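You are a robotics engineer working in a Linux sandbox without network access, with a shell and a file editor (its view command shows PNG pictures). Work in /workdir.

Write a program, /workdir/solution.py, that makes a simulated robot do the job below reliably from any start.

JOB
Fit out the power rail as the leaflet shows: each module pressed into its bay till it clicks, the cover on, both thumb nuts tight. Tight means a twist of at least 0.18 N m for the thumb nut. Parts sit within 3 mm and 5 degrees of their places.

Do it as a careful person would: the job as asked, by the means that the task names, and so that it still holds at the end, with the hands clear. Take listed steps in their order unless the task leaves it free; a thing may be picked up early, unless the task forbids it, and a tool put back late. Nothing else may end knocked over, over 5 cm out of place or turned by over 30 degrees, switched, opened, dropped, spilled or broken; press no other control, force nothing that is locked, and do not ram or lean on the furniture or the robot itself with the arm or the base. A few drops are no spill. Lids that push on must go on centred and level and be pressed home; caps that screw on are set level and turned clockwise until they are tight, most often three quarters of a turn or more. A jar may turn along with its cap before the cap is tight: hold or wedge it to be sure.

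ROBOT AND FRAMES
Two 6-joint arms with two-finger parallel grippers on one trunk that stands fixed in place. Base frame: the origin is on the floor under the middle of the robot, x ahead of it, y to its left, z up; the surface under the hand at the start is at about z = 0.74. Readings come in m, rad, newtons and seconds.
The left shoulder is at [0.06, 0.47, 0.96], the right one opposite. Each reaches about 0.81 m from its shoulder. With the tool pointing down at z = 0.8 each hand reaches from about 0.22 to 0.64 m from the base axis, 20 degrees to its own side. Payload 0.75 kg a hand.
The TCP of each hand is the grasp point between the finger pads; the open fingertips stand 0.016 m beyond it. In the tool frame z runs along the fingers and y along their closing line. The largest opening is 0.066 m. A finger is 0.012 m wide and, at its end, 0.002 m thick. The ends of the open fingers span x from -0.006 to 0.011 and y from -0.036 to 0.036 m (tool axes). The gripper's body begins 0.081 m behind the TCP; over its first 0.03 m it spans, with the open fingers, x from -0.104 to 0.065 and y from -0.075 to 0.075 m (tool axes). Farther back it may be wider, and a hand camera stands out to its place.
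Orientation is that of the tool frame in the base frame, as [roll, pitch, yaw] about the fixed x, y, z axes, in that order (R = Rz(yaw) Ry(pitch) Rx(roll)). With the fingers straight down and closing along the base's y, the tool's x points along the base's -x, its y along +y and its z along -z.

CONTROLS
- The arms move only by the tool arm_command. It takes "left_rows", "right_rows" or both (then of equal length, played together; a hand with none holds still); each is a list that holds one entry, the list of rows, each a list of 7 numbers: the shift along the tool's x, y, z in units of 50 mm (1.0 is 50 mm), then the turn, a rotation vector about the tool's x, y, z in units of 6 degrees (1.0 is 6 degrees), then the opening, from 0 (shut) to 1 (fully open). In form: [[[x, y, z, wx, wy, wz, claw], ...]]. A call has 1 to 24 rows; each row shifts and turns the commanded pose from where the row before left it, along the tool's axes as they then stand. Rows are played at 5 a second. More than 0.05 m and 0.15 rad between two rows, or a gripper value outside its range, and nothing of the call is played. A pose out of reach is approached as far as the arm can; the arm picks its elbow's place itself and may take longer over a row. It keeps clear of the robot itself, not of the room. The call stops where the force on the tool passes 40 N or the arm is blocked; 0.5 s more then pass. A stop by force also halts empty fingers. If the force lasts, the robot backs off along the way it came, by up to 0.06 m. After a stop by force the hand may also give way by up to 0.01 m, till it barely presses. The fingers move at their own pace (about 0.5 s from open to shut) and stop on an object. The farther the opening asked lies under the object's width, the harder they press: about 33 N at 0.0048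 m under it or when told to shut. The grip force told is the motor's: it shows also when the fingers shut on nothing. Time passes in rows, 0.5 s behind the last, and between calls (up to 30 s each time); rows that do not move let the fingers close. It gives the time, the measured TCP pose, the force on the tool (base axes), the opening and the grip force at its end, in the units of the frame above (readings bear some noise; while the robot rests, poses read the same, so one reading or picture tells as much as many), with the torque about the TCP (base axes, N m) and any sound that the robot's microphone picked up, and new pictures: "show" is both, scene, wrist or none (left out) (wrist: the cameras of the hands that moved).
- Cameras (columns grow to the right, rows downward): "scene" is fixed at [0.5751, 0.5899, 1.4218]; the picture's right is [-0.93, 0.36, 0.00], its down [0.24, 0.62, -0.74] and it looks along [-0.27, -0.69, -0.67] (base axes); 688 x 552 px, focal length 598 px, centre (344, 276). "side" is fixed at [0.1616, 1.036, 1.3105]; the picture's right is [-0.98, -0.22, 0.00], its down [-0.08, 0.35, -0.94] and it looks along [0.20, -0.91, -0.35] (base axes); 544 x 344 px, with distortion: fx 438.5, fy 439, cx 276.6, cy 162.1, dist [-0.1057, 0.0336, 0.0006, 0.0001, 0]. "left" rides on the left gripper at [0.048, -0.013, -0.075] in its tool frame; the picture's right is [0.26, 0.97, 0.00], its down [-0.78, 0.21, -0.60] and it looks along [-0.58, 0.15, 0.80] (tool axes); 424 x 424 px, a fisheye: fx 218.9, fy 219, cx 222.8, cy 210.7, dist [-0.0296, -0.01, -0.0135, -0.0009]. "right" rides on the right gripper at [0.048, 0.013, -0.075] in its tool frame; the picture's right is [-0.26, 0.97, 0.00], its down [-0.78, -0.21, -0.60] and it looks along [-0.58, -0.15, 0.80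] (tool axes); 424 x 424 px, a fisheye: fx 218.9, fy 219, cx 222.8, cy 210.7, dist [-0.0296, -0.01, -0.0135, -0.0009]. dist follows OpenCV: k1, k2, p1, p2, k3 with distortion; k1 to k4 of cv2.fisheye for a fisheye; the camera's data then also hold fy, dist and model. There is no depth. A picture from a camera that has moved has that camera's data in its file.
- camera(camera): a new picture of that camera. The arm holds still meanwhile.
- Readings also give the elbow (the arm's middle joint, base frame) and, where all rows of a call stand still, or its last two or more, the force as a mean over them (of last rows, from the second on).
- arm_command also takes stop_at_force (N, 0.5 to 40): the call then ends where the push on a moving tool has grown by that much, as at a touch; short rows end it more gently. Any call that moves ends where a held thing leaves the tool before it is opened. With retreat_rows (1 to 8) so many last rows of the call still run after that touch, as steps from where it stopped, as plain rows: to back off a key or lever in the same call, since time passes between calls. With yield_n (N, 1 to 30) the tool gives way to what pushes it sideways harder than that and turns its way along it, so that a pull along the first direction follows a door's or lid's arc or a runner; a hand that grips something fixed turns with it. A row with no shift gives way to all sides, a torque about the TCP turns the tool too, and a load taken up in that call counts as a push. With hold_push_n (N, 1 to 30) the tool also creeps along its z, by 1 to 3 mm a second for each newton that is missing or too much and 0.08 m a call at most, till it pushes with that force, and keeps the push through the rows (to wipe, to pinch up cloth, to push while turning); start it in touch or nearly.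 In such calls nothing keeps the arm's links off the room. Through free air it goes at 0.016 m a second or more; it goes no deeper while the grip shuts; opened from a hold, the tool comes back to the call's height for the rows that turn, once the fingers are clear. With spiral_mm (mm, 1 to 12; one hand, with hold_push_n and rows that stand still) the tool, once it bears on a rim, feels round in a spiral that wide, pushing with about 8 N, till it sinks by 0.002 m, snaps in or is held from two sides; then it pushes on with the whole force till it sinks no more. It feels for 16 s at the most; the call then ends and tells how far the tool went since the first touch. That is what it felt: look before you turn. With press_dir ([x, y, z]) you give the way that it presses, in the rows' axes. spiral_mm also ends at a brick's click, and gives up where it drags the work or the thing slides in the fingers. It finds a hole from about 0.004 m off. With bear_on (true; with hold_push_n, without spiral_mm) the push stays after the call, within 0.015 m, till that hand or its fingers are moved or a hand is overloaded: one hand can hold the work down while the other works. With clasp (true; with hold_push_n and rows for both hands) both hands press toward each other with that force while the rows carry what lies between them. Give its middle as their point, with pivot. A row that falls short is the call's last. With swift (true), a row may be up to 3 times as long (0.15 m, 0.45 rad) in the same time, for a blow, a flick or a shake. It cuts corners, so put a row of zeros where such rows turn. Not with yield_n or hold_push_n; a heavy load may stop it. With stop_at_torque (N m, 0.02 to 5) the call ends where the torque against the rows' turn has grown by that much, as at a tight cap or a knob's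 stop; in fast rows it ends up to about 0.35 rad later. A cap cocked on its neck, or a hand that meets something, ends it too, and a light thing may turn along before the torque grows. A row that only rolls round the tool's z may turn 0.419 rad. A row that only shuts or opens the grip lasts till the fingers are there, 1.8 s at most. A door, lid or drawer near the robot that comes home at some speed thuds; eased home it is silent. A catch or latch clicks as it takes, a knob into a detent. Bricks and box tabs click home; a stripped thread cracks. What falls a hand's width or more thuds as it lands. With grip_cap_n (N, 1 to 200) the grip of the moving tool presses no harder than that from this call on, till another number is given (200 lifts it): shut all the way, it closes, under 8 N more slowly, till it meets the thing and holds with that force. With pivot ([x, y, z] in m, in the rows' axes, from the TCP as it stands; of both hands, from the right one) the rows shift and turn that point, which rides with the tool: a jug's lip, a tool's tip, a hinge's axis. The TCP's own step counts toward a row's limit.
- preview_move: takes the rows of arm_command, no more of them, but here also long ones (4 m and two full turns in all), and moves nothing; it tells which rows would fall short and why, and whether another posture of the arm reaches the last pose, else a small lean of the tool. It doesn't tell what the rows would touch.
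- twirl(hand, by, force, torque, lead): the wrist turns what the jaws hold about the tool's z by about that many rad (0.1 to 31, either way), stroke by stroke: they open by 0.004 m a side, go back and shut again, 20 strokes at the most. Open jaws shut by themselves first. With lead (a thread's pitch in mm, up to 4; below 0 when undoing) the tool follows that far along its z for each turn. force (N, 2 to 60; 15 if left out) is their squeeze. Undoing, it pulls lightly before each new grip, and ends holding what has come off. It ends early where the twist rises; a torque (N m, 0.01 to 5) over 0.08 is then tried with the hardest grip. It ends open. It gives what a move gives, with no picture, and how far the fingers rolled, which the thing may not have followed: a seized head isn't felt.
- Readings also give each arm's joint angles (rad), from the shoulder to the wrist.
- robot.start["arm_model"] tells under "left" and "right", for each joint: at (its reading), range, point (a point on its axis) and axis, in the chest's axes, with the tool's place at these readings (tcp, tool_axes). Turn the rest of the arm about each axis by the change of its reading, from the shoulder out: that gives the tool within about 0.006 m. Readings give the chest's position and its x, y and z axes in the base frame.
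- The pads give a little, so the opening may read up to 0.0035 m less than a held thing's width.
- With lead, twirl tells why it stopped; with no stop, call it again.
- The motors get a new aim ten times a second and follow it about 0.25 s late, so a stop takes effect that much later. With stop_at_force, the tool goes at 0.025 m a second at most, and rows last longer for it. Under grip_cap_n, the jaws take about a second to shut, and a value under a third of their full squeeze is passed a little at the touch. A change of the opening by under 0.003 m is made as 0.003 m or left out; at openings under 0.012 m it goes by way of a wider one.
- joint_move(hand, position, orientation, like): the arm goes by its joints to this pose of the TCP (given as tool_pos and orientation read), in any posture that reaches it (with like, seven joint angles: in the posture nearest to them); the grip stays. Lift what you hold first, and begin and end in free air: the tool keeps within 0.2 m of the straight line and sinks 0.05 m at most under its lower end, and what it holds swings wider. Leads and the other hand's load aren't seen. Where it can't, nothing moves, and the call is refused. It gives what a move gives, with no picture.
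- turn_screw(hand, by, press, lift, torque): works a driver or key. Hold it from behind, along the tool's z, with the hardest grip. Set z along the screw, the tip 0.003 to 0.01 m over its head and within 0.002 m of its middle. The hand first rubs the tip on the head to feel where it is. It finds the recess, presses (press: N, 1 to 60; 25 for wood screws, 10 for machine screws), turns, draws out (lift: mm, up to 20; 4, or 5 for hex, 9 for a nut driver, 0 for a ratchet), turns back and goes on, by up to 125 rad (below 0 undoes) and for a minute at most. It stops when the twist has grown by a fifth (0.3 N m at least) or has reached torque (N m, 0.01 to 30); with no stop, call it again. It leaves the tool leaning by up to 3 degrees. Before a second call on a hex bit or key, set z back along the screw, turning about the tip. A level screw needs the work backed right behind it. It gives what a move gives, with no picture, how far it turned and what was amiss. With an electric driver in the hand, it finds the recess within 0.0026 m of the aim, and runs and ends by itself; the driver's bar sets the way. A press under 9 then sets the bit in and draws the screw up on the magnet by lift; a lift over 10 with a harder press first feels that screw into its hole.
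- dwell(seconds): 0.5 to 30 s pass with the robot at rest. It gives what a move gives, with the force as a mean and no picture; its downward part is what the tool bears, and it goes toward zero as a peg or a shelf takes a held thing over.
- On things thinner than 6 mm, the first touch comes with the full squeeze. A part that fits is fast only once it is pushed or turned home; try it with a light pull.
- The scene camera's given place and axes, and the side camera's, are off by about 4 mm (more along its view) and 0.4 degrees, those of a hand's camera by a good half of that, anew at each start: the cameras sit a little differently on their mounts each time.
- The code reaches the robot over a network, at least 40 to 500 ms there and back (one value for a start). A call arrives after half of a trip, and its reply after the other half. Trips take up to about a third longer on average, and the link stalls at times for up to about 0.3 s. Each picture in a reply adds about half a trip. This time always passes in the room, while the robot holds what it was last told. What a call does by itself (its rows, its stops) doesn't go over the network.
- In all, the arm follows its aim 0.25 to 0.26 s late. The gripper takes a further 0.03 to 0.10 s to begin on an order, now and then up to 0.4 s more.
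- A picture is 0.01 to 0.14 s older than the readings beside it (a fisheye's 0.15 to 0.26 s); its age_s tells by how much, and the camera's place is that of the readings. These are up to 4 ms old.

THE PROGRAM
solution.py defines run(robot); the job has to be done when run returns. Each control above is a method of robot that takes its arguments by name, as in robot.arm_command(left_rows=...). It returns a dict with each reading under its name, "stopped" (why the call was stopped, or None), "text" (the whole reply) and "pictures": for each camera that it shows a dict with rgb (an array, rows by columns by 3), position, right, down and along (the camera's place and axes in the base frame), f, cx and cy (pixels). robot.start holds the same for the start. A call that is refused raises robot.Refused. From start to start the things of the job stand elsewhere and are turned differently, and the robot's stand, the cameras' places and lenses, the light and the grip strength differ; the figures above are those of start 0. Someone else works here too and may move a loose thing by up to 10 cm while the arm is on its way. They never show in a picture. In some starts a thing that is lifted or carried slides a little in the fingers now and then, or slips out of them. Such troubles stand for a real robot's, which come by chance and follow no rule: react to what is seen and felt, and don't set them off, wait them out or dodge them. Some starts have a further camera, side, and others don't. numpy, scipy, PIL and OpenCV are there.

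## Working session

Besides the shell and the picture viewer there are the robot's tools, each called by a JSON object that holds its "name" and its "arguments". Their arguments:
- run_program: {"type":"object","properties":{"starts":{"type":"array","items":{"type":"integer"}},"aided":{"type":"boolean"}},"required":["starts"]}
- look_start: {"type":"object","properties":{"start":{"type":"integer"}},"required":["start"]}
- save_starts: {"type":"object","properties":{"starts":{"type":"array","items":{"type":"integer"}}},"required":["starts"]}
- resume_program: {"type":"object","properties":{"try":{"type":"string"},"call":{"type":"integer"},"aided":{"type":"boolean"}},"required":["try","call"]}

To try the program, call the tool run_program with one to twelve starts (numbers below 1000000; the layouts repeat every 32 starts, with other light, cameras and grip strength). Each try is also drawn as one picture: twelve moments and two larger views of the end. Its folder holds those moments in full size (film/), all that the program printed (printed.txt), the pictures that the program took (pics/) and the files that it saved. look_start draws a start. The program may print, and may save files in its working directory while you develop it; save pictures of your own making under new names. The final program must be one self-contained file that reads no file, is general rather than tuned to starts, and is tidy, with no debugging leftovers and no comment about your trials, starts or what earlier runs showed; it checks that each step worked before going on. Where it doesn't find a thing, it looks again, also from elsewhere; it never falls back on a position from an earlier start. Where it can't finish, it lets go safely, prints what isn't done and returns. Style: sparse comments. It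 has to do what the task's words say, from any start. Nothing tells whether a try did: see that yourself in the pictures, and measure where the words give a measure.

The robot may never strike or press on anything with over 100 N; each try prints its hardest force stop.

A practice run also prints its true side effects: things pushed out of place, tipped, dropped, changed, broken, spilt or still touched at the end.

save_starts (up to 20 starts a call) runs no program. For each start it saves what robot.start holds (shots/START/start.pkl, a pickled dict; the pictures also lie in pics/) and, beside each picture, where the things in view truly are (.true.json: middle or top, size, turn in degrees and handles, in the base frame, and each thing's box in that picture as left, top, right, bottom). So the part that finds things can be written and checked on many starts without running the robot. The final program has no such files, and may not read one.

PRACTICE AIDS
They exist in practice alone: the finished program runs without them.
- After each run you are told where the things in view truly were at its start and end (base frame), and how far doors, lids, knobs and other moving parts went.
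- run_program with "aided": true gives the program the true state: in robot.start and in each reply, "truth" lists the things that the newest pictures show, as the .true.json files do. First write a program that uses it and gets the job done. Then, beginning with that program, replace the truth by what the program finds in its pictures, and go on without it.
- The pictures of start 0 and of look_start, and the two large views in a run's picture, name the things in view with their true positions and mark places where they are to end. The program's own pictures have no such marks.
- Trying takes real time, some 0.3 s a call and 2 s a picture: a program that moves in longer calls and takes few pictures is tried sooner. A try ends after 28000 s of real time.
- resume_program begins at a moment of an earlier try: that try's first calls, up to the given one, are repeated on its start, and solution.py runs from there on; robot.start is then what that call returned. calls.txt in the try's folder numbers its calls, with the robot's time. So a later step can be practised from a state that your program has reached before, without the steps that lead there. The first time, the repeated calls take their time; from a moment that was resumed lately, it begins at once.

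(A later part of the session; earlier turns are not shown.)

View /workdir/v/a.png

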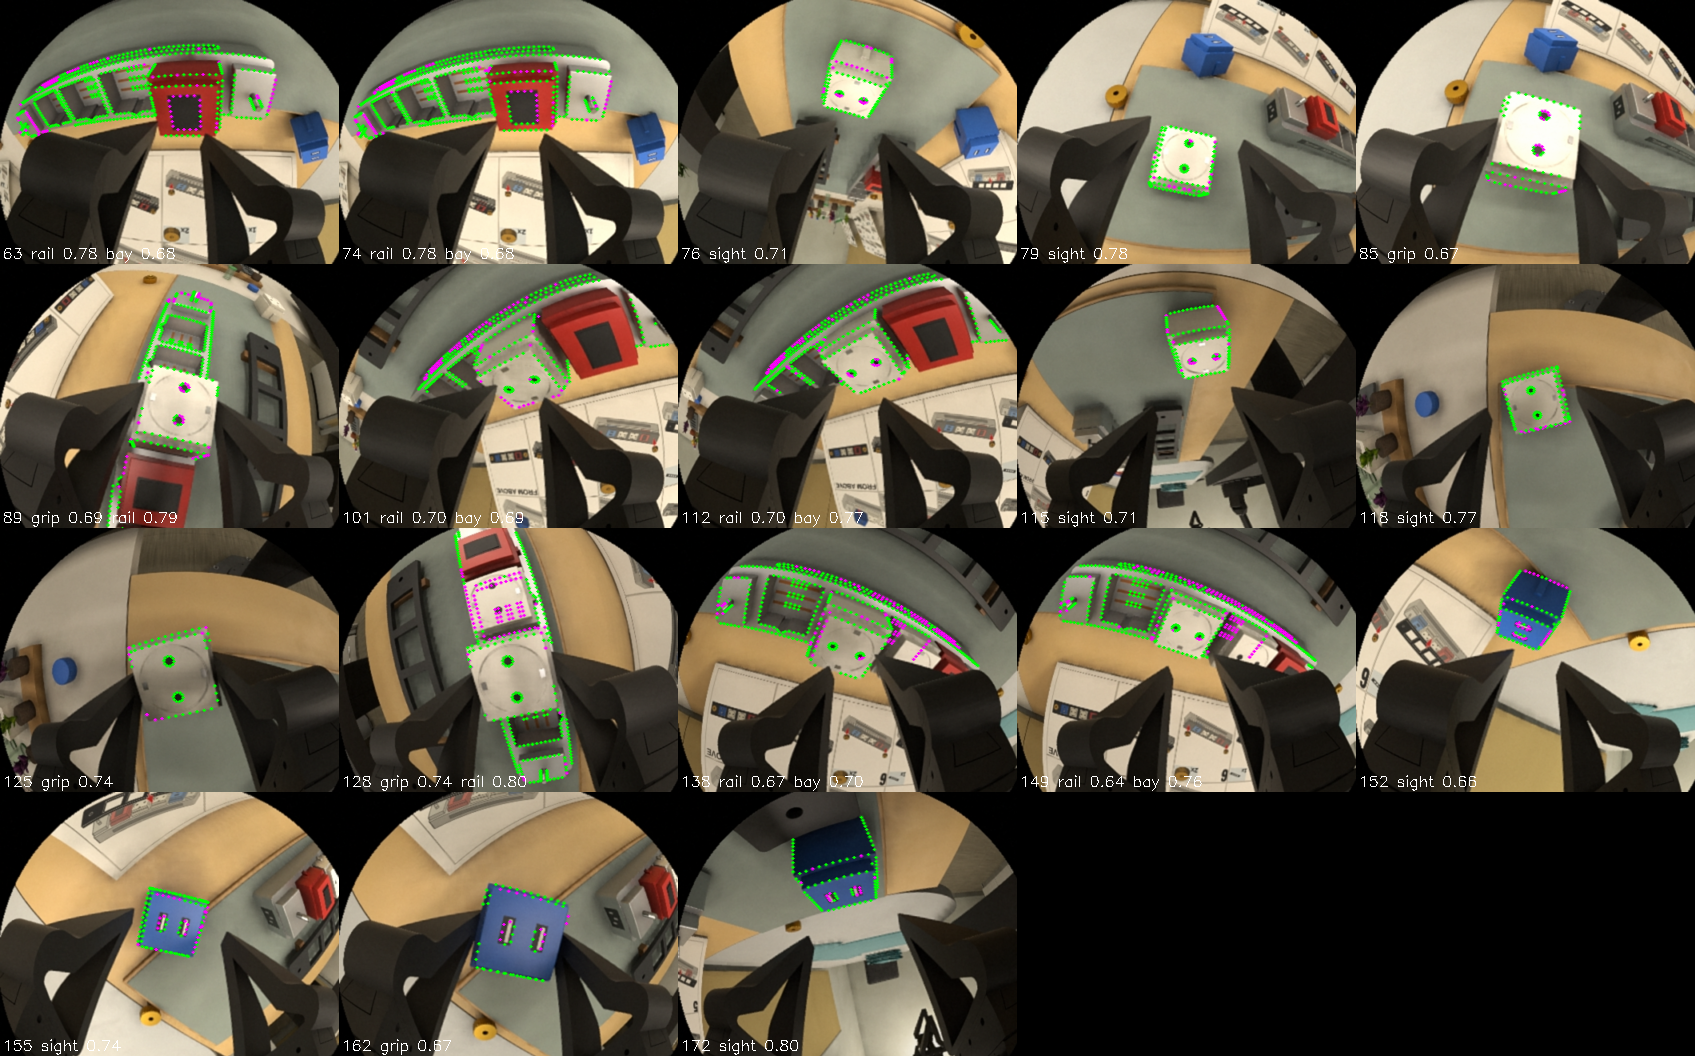

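```bash
cd /workdir; ls; wc -l src/*; cat build.sh; cat src/00_head.py src/10_kin.py
```

```text
F.pkl
__pycache__
an1.py
an2.py
an3.py
an4.py
an5.py
build.sh
dev.py
devnote.py
dump.py
ed.py
exp
g.pkl
geo.py
jl.py
kv.py
lib.py
mont.py
old
pics
runs
shots
solution.py
src
start0
t.py
v
  105 src/00_head.py
   45 src/10_kin.py
  140 src/20_cam.py
  142 src/30_fit.py
  149 src/40_parts.py
  167 src/50_arm.py
   62 src/60_terrain.py
  114 src/65_sight.py
  181 src/70_bench.py
  104 src/75_plan.py
  133 src/80_handle.py
  118 src/85_job.py
 1460 total
#!/bin/bash
# build.sh [experiment]  : dev build;  build.sh final : final build
cd /workdir
if [ "$1" = final ]; then cat src/*.py | python3 strip.py > solution.py; else cat src/*.py $1 dev.py > solution.py; fi
python3 -m py_compile solution.py && wc -l solution.py
"""Fits out the power rail: four modules, the cover and two thumb nuts."""
import copy
import itertools
import math

import cv2
import numpy as np
from scipy.optimize import least_squares
from scipy.spatial.transform import Rotation

X, Y, Z = np.eye(3)
MM = 0.001
DEG = math.pi / 180
SIDES = (-1, 1)
random = np.random.default_rng(0)


class Trouble(Exception):
    """A step did not work."""


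# ---------------------------------------------------------------- poses (4 x 4, single or stacked)

def norm(v):
    return np.sqrt(np.einsum("...i,...i", v, v))


def unit(v):
    return v / norm(v)[..., None]


def rot(vector):
    vector = np.asarray(vector, float)
    return Rotation.from_rotvec(vector.reshape(-1, 3)).as_matrix().reshape(*vector.shape, 3)


def spin(axis, angle):
    return rot(np.multiply.outer(angle, axis))


def rotvec(T):
    return Rotation.from_matrix(T[..., :3, :3].reshape(-1, 3, 3)).as_rotvec().reshape(*T.shape[:-2], 3)


def pose(position=(0, 0, 0), axes=np.eye(3)):
    T = np.zeros(np.broadcast_shapes(np.shape(position)[:-1], axes.shape[:-2]) + (4, 4))
    T[..., :3, :3], T[..., :3, 3], T[..., 3, 3] = axes, position, 1
    return T


def place(T):
    return T[..., :3, 3]


def inv(T):
    back = T[..., :3, :3].swapaxes(-1, -2)
    return pose(-(back @ T[..., :3, 3:])[..., 0], back)


def apply(T, points):
    points = np.asarray(points, float)
    return points @ T[..., :3, :3].swapaxes(-1, -2) + (place(T) if points.ndim == 1 else place(T)[..., None, :])


def shifted(T, by):
    return pose(place(T) + by, T[..., :3, :3])


def turned(T, vector, about):
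    return pose(about, rot(vector)) @ shifted(T, -about)


def nudged(T, step):
    return pose(place(T) + step[..., :3], rot(step[..., 3:]) @ T[..., :3, :3])


def offset(T, origin):
    return np.concatenate([place(T) - place(origin), rotvec(T @ inv(origin))], -1)


def apart(A, B):
    step = offset(A, B)
    return norm(step[..., :3]), norm(step[..., 3:])


def between(A, B, shares):
    return nudged(A, np.multiply.outer(shares, offset(B, A)))


def leeway(shift, turn):
    """Six numbers from mm and degrees, each given once or for every axis."""
    return np.concatenate([np.ones(3) * shift * MM, np.ones(3) * turn * DEG])


def tool_axes(heading, lean):
    """Fingers point down and lean towards the heading; the camera is on the rear side."""
    return spin(Z, heading) @ spin(Y, math.pi - lean)


def tilt(T):
    return np.arccos(np.clip(T[..., 2, 2], -1, 1))


def level(T):
    return pose(place(T), spin(Z, np.arctan2(T[..., 1, 0], T[..., 0, 0])))


# ---------------------------------------------------------------- arm geometry

class Chain:
    """Closed-form kinematics. Angles: swing, shoulder, elbow, forearm roll, wrist pitch, tool roll."""

    JOINTS = [0, 1, 3, 4, 5, 6]

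    def __init__(self, start, side):
        model = start["arm_model"][side]
        points, axes, at, ranges = (np.array(model[key])[self.JOINTS] for key in ("point", "axis", "at", "range"))
        self.shoulder = points[1] + start["chest position"]
        upper, fore, hand = points[2] - points[1], points[4] - points[2], model["tcp"] - points[4]
        self.upper, self.fore, self.hand = norm(upper), norm(fore), norm(hand)
        self.crank = math.acos(upper[2] / self.upper) - at[1]
        self.sign = np.sign([axes[0, 2], 1, 1, axes[3] @ fore, 1, axes[5] @ hand])
        self.limits = np.sort(ranges * self.sign[:, None]).T

    def forward(self, q):
        swing, shoulder, elbow, twist, pitch, roll = np.moveaxis(q, -1, 0)
        R = spin(Z, swing)
        point = self.shoulder + (R @ spin(Y, shoulder + self.crank))[..., 2] * self.upper
        R = R @ spin(Y, shoulder + elbow)
        point = point + R[..., 2] * self.fore
        R = R @ spin(Z, twist) @ spin(Y, pitch) @ spin(Z, roll)
        return pose(point + R[..., 2] * self.hand, R)

    def wrist(self, T):
        """The wrist's place as seen from the shoulder."""
        return place(T) - T[..., :3, 2] * self.hand - self.shoulder

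    def inverse(self, T):
        w = self.wrist(T)
        cosine = (norm(w) ** 2 - self.upper ** 2 - self.fore ** 2) / (2 * self.upper * self.fore)
        bend = np.arccos(np.clip(cosine, -1, 1))
        lift = np.arctan2(self.fore * np.sin(bend), self.upper + self.fore * np.cos(bend))
        swing = np.arctan2(w[..., 1], w[..., 0])
        slope = np.arctan2(norm(w[..., :2]), w[..., 2]) - lift
        M = (spin(Z, swing) @ spin(Y, slope + bend)).swapaxes(-1, -2) @ T[..., :3, :3]
        return np.stack([swing, slope - self.crank, bend + self.crank, np.arctan2(M[..., 1, 2], M[..., 0, 2]),
                         tilt(M), np.arctan2(M[..., 2, 1], -M[..., 2, 0])], -1)

    def jacobian(self, q):
        return offset(self.forward(q + 1e-6 * np.eye(6)), self.forward(q)).T / 1e-6
```

```bash
cd /workdir; cat src/20_cam.py src/30_fit.py src/40_parts.py
```

```text
# ---------------------------------------------------------------- pictures

ANY = np.zeros(3)
LIGHT = np.ones(3) / 3
DARK = -LIGHT
WARM = np.array([0.7, 0.0, -0.7])


def sample(image, pixels):
    flat = np.asarray(pixels, np.float32).reshape(-1, 2)
    grid = np.zeros(((len(flat) // 1024 + 1) * 1024, 2), np.float32)
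    grid[:len(flat)] = flat
    values = cv2.remap(image, grid.reshape(-1, 1024, 2), None, cv2.INTER_LINEAR)
    return values.reshape(-1, *image.shape[2:])[:len(flat)].reshape(pixels.shape[:-1] + image.shape[2:])


class Picture:
    """A picture of a hand's fisheye camera. The mask tells which pixels show the room."""

    DIRECTIONS = 12

    def __init__(self, shot):
        self.rgb = cv2.GaussianBlur(np.asarray(shot["rgb"], np.float32), (0, 0), 0.6)
        self.fx, self.fy, self.cx, self.cy = (float(shot[key]) for key in ("f", "fy", "cx", "cy"))
        self.lens = [float(k) for k in shot["dist"][3::-1]]
        axes = np.array([shot["right"], shot["down"], shot["along"]], float).T
        self.T = pose(shot["position"], Rotation.from_matrix(axes).as_matrix())
        self.mask = np.zeros(self.rgb.shape[:2], np.uint8)
        self.mask[3:-3, 3:-3] = 255
        self.maps = {}

    def taken_from(self, T):
        same = copy.copy(self)
        same.T = T
        return same

    def pixels(self, points):
        """Pixels of points in the camera's own frame."""
        x, y, z = np.moveaxis(points, -1, 0)
        r = np.sqrt(x * x + y * y) + 1e-12
        angle = np.minimum(np.arctan2(r, z), 1.35)
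        square, bend = angle * angle, 0.0
        for k in self.lens:
            bend = (bend + k) * square
        scale = (1 + bend) * angle / r
        return np.stack([x * scale * self.fx + self.cx, y * scale * self.fy + self.cy], -1)

    def project(self, points):
        return self.pixels(apply(inv(self.T), points))

    def blank(self, solid):
        """Takes a convex solid, given by its points, out of the mask."""
        hull = cv2.convexHull(np.round(self.project(solid)).astype(np.int32))
        cv2.fillConvexPoly(self.mask, hull, 0)
        cv2.polylines(self.mask, [hull], True, 0, 7)

    def shows(self, points):
        own = apply(inv(self.T), points)
        return (sample(self.mask, self.pixels(own)) > 250) & (own[..., 2] > 0.47 * norm(own))

    def visible(self, shape, T, others=()):
        """The edge points of a shape at T that this picture shows."""
        eye = apply(inv(T), place(self.T))
        edges = shape.outline(eye)
        edges = edges[self.shows(apply(T, edges[:, 0]))]
        edges = edges[~shape.hides(edges[:, 0], eye, -0.25 * MM)]
        for other in others:
            points = apply(inv(other.T) @ T, edges[:, 0])
            edges = edges[~other.shape.hides(points, apply(inv(other.T), place(self.T)), 0.5 * MM)]
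        return edges

    def trace(self, edges, T):
        """Pixels of the edge points and their inward normals in the picture."""
        seen = inv(self.T) @ T
        at = self.pixels(apply(seen, edges[:, 0]))
        along, inward = (self.pixels(apply(seen, edges[:, 0] + 1e-4 * edges[:, k])) - at for k in (1, 2))
        normal = unit(along + 1e-12)[..., ::-1] * [1, -1]
        return at, normal * np.where((normal * inward).sum(-1) < 0, -1, 1)[..., None]

    def steps(self, at, normal, cue, reach):
        """Distance to the best colour step along each normal, and how far it can be trusted."""
        pitch = 0.5 if reach < 5 else 1.0
        t = np.arange(-reach - 2 * pitch, reach + 2.1 * pitch, pitch)
        line = at[:, None] + t[:, None] * normal[:, None]
        aside = (normal[:, ::-1] * [1.2, -1.2])[:, None]
        profile = sum(sample(self.rgb, line + k * aside) for k in (-1, 0, 1)) / 3
        level = profile.mean(1, keepdims=True)
        level = 0.5 * level + 0.5 * level.mean(2, keepdims=True) + 15
        slope = (profile[:, 2:] - profile[:, :-2]) / (2 * pitch * level)
        response = np.where(cue.any(1)[:, None], (slope * cue[:, None]).sum(2), np.sqrt((slope ** 2).mean(2)))
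        left, mid, right = response[:, :-2], response[:, 1:-1], response[:, 2:]
        t = t[2:-2]
        merit = ((mid > left) & (mid >= right)) * np.sqrt(np.clip(mid, 0, 0.25)) * np.exp(-(t / reach) ** 2)
        best = np.arange(len(at)), merit.argmax(1)
        fraction = 0.5 * (left - right)[best] / np.minimum((left - 2 * mid + right)[best], -1e-9)
        trust = (merit[best] > 0) * np.clip((mid[best] - 0.01) / 0.04, 0, 1)
        return t[best[1]] + pitch * np.clip(fraction, -1, 1), trust

    def equations(self, edges, T, reach):
        """How a small shift and turn of T moves the edges, and how far they should move."""
        at, normal = self.trace(edges, T)
        points = apply(T, edges[:, 0])
        pull = np.stack([((self.project(points + 1e-5 * e) - at) * normal).sum(1) / 1e-5 for e in (X, Y, Z)], 1)
        return np.hstack([pull, np.cross(points - place(T), pull)]), *self.steps(at, normal, edges[:, 3], reach)

    def edge_distances(self):
        """For each direction, each pixel's distance in quarter pixels to a faint and to a clear edge that runs that way."""
        soft = np.log(cv2.GaussianBlur(self.rgb, (0, 0), 0.6) + 15)
        gx, gy = (cv2.Sobel(soft, -1, *order, scale=1 / 8) for order in ((1, 0), (0, 1)))
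        xx, yy, xy = (product @ np.float32(LIGHT) for product in (gx * gx, gy * gy, gx * gy))
        angle, size = 0.5 * np.arctan2(2 * xy, xx - yy), np.sqrt(xx + yy)
        grid = np.stack(np.meshgrid(*(np.arange(n) for n in size.shape[::-1])), -1)
        across = np.stack([np.cos(angle), np.sin(angle)], -1)
        crest = (size >= sample(size, grid + across)) & (size >= sample(size, grid - across)) & (self.mask > 0)
        ways = [np.cos(2 * (angle - k * math.pi / self.DIRECTIONS)) > 0.85 for k in range(self.DIRECTIONS)]
        return [[cv2.convertScaleAbs(cv2.distanceTransform(np.uint8(~(crest & way & (size > least))), cv2.DIST_L2, 3).clip(0, 63), alpha=4)
                 for least in (0.018, 0.05)] for way in ways]

    def edge_map(self, spread):
        if not self.maps:
            self.maps["distances"] = self.edge_distances()
        if spread not in self.maps:
            nearness = np.float32(0.5 * np.exp(-0.5 * (np.arange(256) / 4 / spread) ** 2))
            layers = [cv2.LUT(faint, nearness) + cv2.LUT(clear, nearness) for faint, clear in self.maps["distances"]]
            self.maps[spread] = np.int8([120 * layer - 84 * cv2.blur(layer, (27, 27)) for layer in layers])
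        return self.maps[spread]

    def rate(self, shape, edges, poses, spread):
        """A rough measure of how well the edge points at each of many poses match, and how many count."""
        seen = inv(self.T) @ poses
        points, ahead = (np.float32(apply(seen, edges[:, 0] + step * edges[:, 1])) for step in (0, MM))
        at = self.pixels(points)
        run = self.pixels(ahead) - at
        way = np.rint(np.arctan2(run[..., 0], -run[..., 1]) / math.pi * self.DIRECTIONS).astype(int) % self.DIRECTIONS
        u, v = (np.clip(np.rint(at[..., k]).astype(int), 0, self.mask.shape[1 - k] - 1) for k in (0, 1))
        counts = (self.mask[v, u] > 0) & (points[..., 2] > 0.47 * norm(points))
        counts &= ~shape.hides(edges[:, 0], place(inv(seen))[:, None], -0.25 * MM)
        return np.stack([(self.edge_map(spread)[way, v, u] * counts).sum(1), counts.sum(1)])


# ---------------------------------------------------------------- fitting shapes to pictures

class Shape:
    """Edges to look for and solids that block the view, given in mm and kept in m.

    An edge point holds its place, its direction, the way to its inner side and the colour step going inward."""

    def __init__(self, spacing):
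        self.spacing = spacing
        self.edges = np.zeros((0, 4, 3))
        self.boxes = []
        self.barrels = []

    def add(self, points, along, inward, cue):
        rows = np.stack(np.broadcast_arrays(points * MM, along, inward, cue), 1)
        self.edges = np.concatenate([self.edges, rows])

    def line(self, a, b, inward=Z, cue=ANY, trim=1.0):
        a, b = np.array(a, float), np.array(b, float)
        length = norm(b - a) - 2 * trim
        count = max(1, int(length / self.spacing))
        self.add(a + np.outer(trim + (np.arange(count) + 0.5) / count * length, unit(b - a)), unit(b - a), inward, cue)

    def rectangle(self, centre, half_u, half_v, cue=ANY, trim=1.0, v=Y):
        centre = np.array(centre, float)
        for k in SIDES:
            self.line(centre + k * half_v * v - half_u * X, centre + k * half_v * v + half_u * X, -k * v, cue, trim)
            self.line(centre + k * half_u * X - half_v * v, centre + k * half_u * X + half_v * v, -k * X, cue, trim)

    def circle(self, centre, radius, cue=ANY, count=12):
        out = spin(Z, np.arange(count) * 2 * math.pi / count)[..., 0]
        self.add(centre + radius * out, np.cross(Z, out), -out, cue)

    def box(self, corner, opposite):
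        self.boxes.append(np.sort([corner, opposite], 0) * MM)

    def barrel(self, foot, radius, height):
        self.barrels.append((np.array(foot) * MM, radius * MM, height * MM))

    def joined(self, *others):
        """This shape together with others, each given with its place."""
        whole = Shape(self.spacing)
        for shape, at in ((self, np.zeros(3)), *others):
            whole.edges = np.concatenate([whole.edges, shape.edges + np.outer([1, 0, 0, 0], at)])
            whole.boxes += [box + at for box in shape.boxes]
            whole.barrels += [(foot + at, radius, height) for foot, radius, height in shape.barrels]
        return whole

    def solids(self):
        """The corner points of each solid."""
        ring = spin(Z, np.arange(12) * math.pi / 6)[..., 0]
        return ([np.array(list(itertools.product(*box.T))) for box in self.boxes]
                + [np.vstack([foot + ring * radius, foot + ring * radius + Z * height])
                   for foot, radius, height in self.barrels])

    def outline(self, eye):
        """All edge points, with the flanks of the round pieces as seen from the eye."""
        rows = [self.edges]
        for foot, radius, height in self.barrels:
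            to = (eye - foot)[:2]
            half = math.acos(min(1, radius / (norm(to) + 1e-9)))
            for out in spin(Z, math.atan2(to[1], to[0]) + half * np.array(SIDES))[..., 0]:
                rows.append([[foot + out * radius + Z * z, Z, -out, ANY] for z in np.arange(1.5 * MM, height - MM, 2 * MM)])
        return np.concatenate(rows)

    def hides(self, points, eye, margin):
        """Which of the points this shape hides from the eye, all in its own frame."""
        start, ray = (np.moveaxis(v, -1, 0).astype(np.float32, order="C")
                      for v in np.broadcast_arrays(points, eye - points + 1e-9))
        pace, hidden = 1 / ray, np.zeros(ray.shape[1:], bool)

        def span(axis, low, high):
            a, b = (float(low - margin) - start[axis]) * pace[axis], (float(high + margin) - start[axis]) * pace[axis]
            return np.minimum(a, b), np.maximum(a, b)

        def overlap(*spans):
            near, far = 0, 1
            for a, b in spans:
                near, far = np.maximum(near, a), np.minimum(far, b)
            return near < far

        for low, high in self.boxes:
            hidden |= overlap(*(span(axis, low[axis], high[axis]) for axis in range(3)))
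        for foot, radius, height in self.barrels:
            x, y, square = start[0] - foot[0], start[1] - foot[1], ray[0] ** 2 + ray[1] ** 2
            middle = -(x * ray[0] + y * ray[1]) / square
            half = np.sqrt(np.maximum(middle ** 2 - (x ** 2 + y ** 2 - (radius + margin) ** 2) / square, 0))
            hidden |= overlap((middle - half, middle + half), span(2, foot[2], foot[2] + height))
        return hidden


class Fit:
    """A pose, the share of the edge points that agree with it, their number and the information they give."""

    def __init__(self, T, score=0.0, count=0, info=np.zeros((6, 6))):
        self.T, self.score, self.count, self.info = T, score, count, info


def refine(pictures, shape, T, slack, others=(), reaches=(6, 4, 3, 3, 2, 2, 1.5), expected=None):
    """Moves T till the shape's edges lie on those of the pictures. Slack is how far it may be from the expected pose."""
    stiff = np.diag(1 / np.square(slack))
    fit = Fit(T)
    for k, reach in enumerate(reaches):
        if k % 3 == 0:
            seen = [(picture, picture.visible(shape, fit.T, others)) for picture in pictures]
        rows = [picture.equations(edges, fit.T, reach) for picture, edges in seen if len(edges)]
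        if not rows:
            return Fit(T)
        J, distance, trust = (np.concatenate(part) for part in zip(*rows))
        step, drift = np.zeros(6), offset(fit.T, T if expected is None else expected)
        for _ in range(4):
            weight = trust / (1 + ((distance - J @ step) / (0.3 * reach)) ** 2) ** 2 / (0.5 + 0.15 * reach) ** 2
            info = (J.T * weight) @ J
            step = np.linalg.solve(info + stiff, (J.T * weight) @ distance - stiff @ drift)
        agree = trust * np.exp(-0.5 * ((distance - J @ step) / 0.6) ** 2)
        fit = Fit(nudged(fit.T, step), agree.sum() / (len(agree) + 5), len(agree), info)
    return fit


def search(pictures, shape, guesses, scatter, others=(), spreads=(4, 3, 2), finalists=6, slack=None, expected=None):
    """The best fit near any of many guessed poses. Scatter is how far the nearest guess may be off."""
    edges = shape.edges[random.permutation(len(shape.edges))[:130]]
    for k, spread in enumerate(spreads):
        if k:
            parents = guesses[random.integers(0, random.integers(1, min(len(guesses), 240) + 1, 1500))]
            guesses = np.concatenate([guesses[:60], nudged(parents, random.normal(size=(1500, 6)) * scatter / k)])
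        batches = np.array_split(guesses, len(guesses) // 1000 + 1)
        match, count = sum(np.hstack([p.rate(shape, edges, batch, spread) for batch in batches]) for p in pictures)
        guesses = guesses[np.argsort(-match / (count + 0.5 * count.max() + 1))]
    fits = []
    while len(guesses) and len(fits) < finalists:
        fits.append(refine(pictures, shape, guesses[0], 4 * scatter if slack is None else slack, others, expected=expected))
        guesses = guesses[norm(offset(guesses, guesses[0]) / scatter) > 2.5]
    return max(fits, key=lambda fit: fit.score * fit.count / (fit.count + 20))


def refit(picture, shape, T, doubt, others=()):
    """Fits a shape that is within about the doubt of T."""
    guesses = nudged(T, random.normal(size=(1500, 6)) * doubt)
    return search([picture], shape, guesses, np.minimum(0.6 * doubt, leeway(1.2, 2)), others, (3, 2), 4, doubt, T)


# ---------------------------------------------------------------- the kit
# Each part has its origin in the middle of its underside, x along the rail to the right and y to the back.

ORDER = ("red", "white", "white", "blue")
BAYS = (-76.5, -25.5, 25.5, 76.5)
STUDS = (-124.0, 124.0)
FLOOR, RIM, BLOCK, STUD_TOP = 8.0, 34.0, 46.0, 63.0
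MODULE_TOP, COVER_TOP, NUT_TOP = 46.6, 8.0, 16.0
BOARD_AT, COVER_AT = np.array([0, -60, 0]) * MM, np.array([0, -118, 12]) * MM
BOARD_TOP = 0.75
LEAFLET_SLOPE = np.array([0, math.cos(60 * DEG), math.sin(60 * DEG)])


def rail_shape():
    shape = Shape(4)
    shape.rectangle((0, 0, RIM), 142, 29, trim=7)
    shape.rectangle((0, -29, 17), 100, 6, DARK, v=Z)
    for k in SIDES:
        shape.box((-142, k * 22.9, 0), (142, k * 29, RIM))
        shape.box((k * 99.4, -29, 0), (k * 142, 29, RIM))
        shape.box((k * 108.5, -21.8, RIM), (k * 139.5, 21.8, BLOCK))
        shape.rectangle((k * 124, 0, BLOCK), 15.5, 21.8, trim=3)
        shape.barrel((k * 124, 0, BLOCK), 3, STUD_TOP - BLOCK)
    for x in BAYS:
        shape.box((x + 22.9, -29, 0), (x + 28.1, 29, RIM))
        shape.line((x - 22, -22.9, RIM), (x + 22, -22.9, RIM), Y, DARK)
        shape.line((x - 4, 25.9, RIM), (x + 4, 25.9, RIM), -Y, DARK, 0)
        for k in SIDES:
            shape.line((x + k * 22.9, -22, RIM), (x + k * 22.9, 22, RIM), -k * X, DARK)
            shape.line((x + k * 4, 22.9, RIM), (x + k * 22.9, 22.9, RIM), -Y, DARK)
            shape.line((x + k * 3.7, 23, RIM), (x + k * 3.7, 26, RIM), -k * X, DARK)
            for y in (-11, 0, 11):
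                shape.line((x - 10, y + k * 1.7, 8.4), (x + 10, y + k * 1.7, 8.4), -k * Y, WARM)
    return shape


def cover_shape():
    shape = Shape(5)
    shape.rectangle((0, 0, 0), 142, 29, DARK, 7)
    shape.rectangle((0, 0, COVER_TOP), 142, 29, trim=7)
    for k in SIDES:
        shape.box((-142, k * 20.15, 0), (142, k * 29, COVER_TOP))
        shape.box((k * 96.65, -29, 0), (k * 142, 29, COVER_TOP))
        shape.circle((k * 124, 0, COVER_TOP), 3.5)
    for x in BAYS:
        shape.box((x + 20.15, -29, 0), (x + 30.85, 29, COVER_TOP))
        shape.rectangle((x, 0, 0), 20.15, 20.15, LIGHT, 2)
        shape.rectangle((x, 0, COVER_TOP), 20.15, 20.15, trim=2)
    return shape


def board_shape():
    shape = Shape(9)
    shape.rectangle((0, 0, 0), 305.5, 100.7, -WARM, 4)
    return shape


def leaflet_shape():
    """The origin is the middle of its lower edge."""
    shape = Shape(14)
    shape.rectangle(150 * LEAFLET_SLOPE, 210, 150, Z, 8, LEAFLET_SLOPE)
    for length in range(20, 300, 40):
        shape.box((-208, length * LEAFLET_SLOPE[1] + 2, -8), (208, 190, length * LEAFLET_SLOPE[2]))
    return shape


def module_shape(colour):
    """A module without its rib."""
    shape = Shape(3.5)
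    for half, low, high in ((22.5, 0, 37.8), (19.4, 37.8, MODULE_TOP)):
        shape.box((-half, -half, low), (half, half, high))
        shape.rectangle((0, 0, high), half, half, trim=2)
        for i, k in itertools.product(SIDES, SIDES):
            shape.line((i * half, k * half, low), (i * half, k * half, high), X)
    shape.rectangle((0, 0, 0), 22.5, 22.5, trim=2)
    if colour == "red":
        shape.rectangle((0, 0, MODULE_TOP + 0.7), 9, 13, np.array([-1.0, 0.3, 0.3]))
    for k in SIDES:
        if colour == "white":
            shape.circle((k * 9.5, 0, MODULE_TOP), 2.5, DARK, 10)
        if colour == "blue":
            shape.rectangle((0, k * 7.5, MODULE_TOP), 5.5, 2.5, np.array([0.0, 0.0, -1.0]), 0)
    return shape


def rib_shape():
    shape = Shape(1.2)
    shape.box((-3.1, 22.5, 0), (3.1, 25, 22))
    shape.box((-22.5, -22.5, 0), (22.5, 22.5, 37.8))
    shape.rectangle((0, 25, 11), 3.1, 11, trim=0.3, v=Z)
    shape.rectangle((0, 22.5, 11), 3.1, 11, trim=0.3, v=Z)
    return shape


def nut_shape():
    shape = Shape(2)
    for radius, low, high in ((8, 0, 4), (13, 4, NUT_TOP)):
        shape.barrel((0, 0, low), radius, high - low)
        shape.circle((0, 0, low), radius, count=3 * radius)
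    shape.circle((0, 0, NUT_TOP), 13, count=39)
    for z in (0, NUT_TOP):
        shape.circle((0, 0, z), 3.15, DARK, 14)
    return shape


RAIL, COVER, BOARD, RIB, NUT = rail_shape(), cover_shape(), board_shape(), rib_shape(), nut_shape()
LEAFLET = leaflet_shape()
MODULES = {colour: module_shape(colour) for colour in ORDER}
KIT = RAIL.joined((COVER, COVER_AT), (BOARD, BOARD_AT))


# ---------------------------------------------------------------- the hand

def taper(near, far, steps, across=3):
    """Points on a solid between two cross-sections, each (x from, x to, y from, y to, z) in mm."""
    points = []
    for x0, x1, y0, y1, z in np.linspace(near, far, steps):
        points += itertools.product(np.linspace(x0, x1, across), (y0, y1), [z])
    return np.array(points) * MM


PAD = np.array([3, 0, 9]) * MM
NIP = np.array([3, 0, 13]) * MM
TIP = np.array([3, 0, 17]) * MM
WIDEST = 66 * MM
BLADE = taper((-2, 8.5, 0, 2, 17), (-21, 19, 5, 24.5, -37), 8)
KNUCKLE = taper((-21, 23, 5, 26, -36), (-26, 30, 6, 26, -66), 3)
BODY = [taper((-30, 30, -76, 76, -68), (-30, 30, -76, 76, -102), 2),
        taper((-30, 30, -35, 35, -68), (-30, 30, -35, 35, -102), 2),
        taper((38, 65, -30, 30, -62), (38, 65, -30, 30, -95), 2),
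        taper((38, 65, -10, 10, -62), (38, 65, -10, 10, -95), 2),
        taper((-112, -30, -23, 23, -82), (-112, -30, -23, 23, -135), 2, 5),
        taper((-35, 35, -35, 35, -130), (-35, 35, -35, 35, -235), 4)]


def both_fingers(points, gap):
    return [(points + Y * gap / 2) * [1, k, 1] for k in SIDES]


def finger_shape(gap):
    shape = Shape(2)
    for k in SIDES:
        y = gap / 2 / MM
        shape.line((-1.9, k * (y + 0.2), 15.6), (-23.6, k * (y + 6.1), -44.4), X, DARK)
        shape.line((8, k * (y + 2.1), 17.6), (15.7, k * (y + 17), -19.4), -X, DARK)
        shape.line((0, k * (y + 0.2), 17.2), (7, k * (y + 0.2), 17.2), -Z, DARK, 0.4)
    return shape
```

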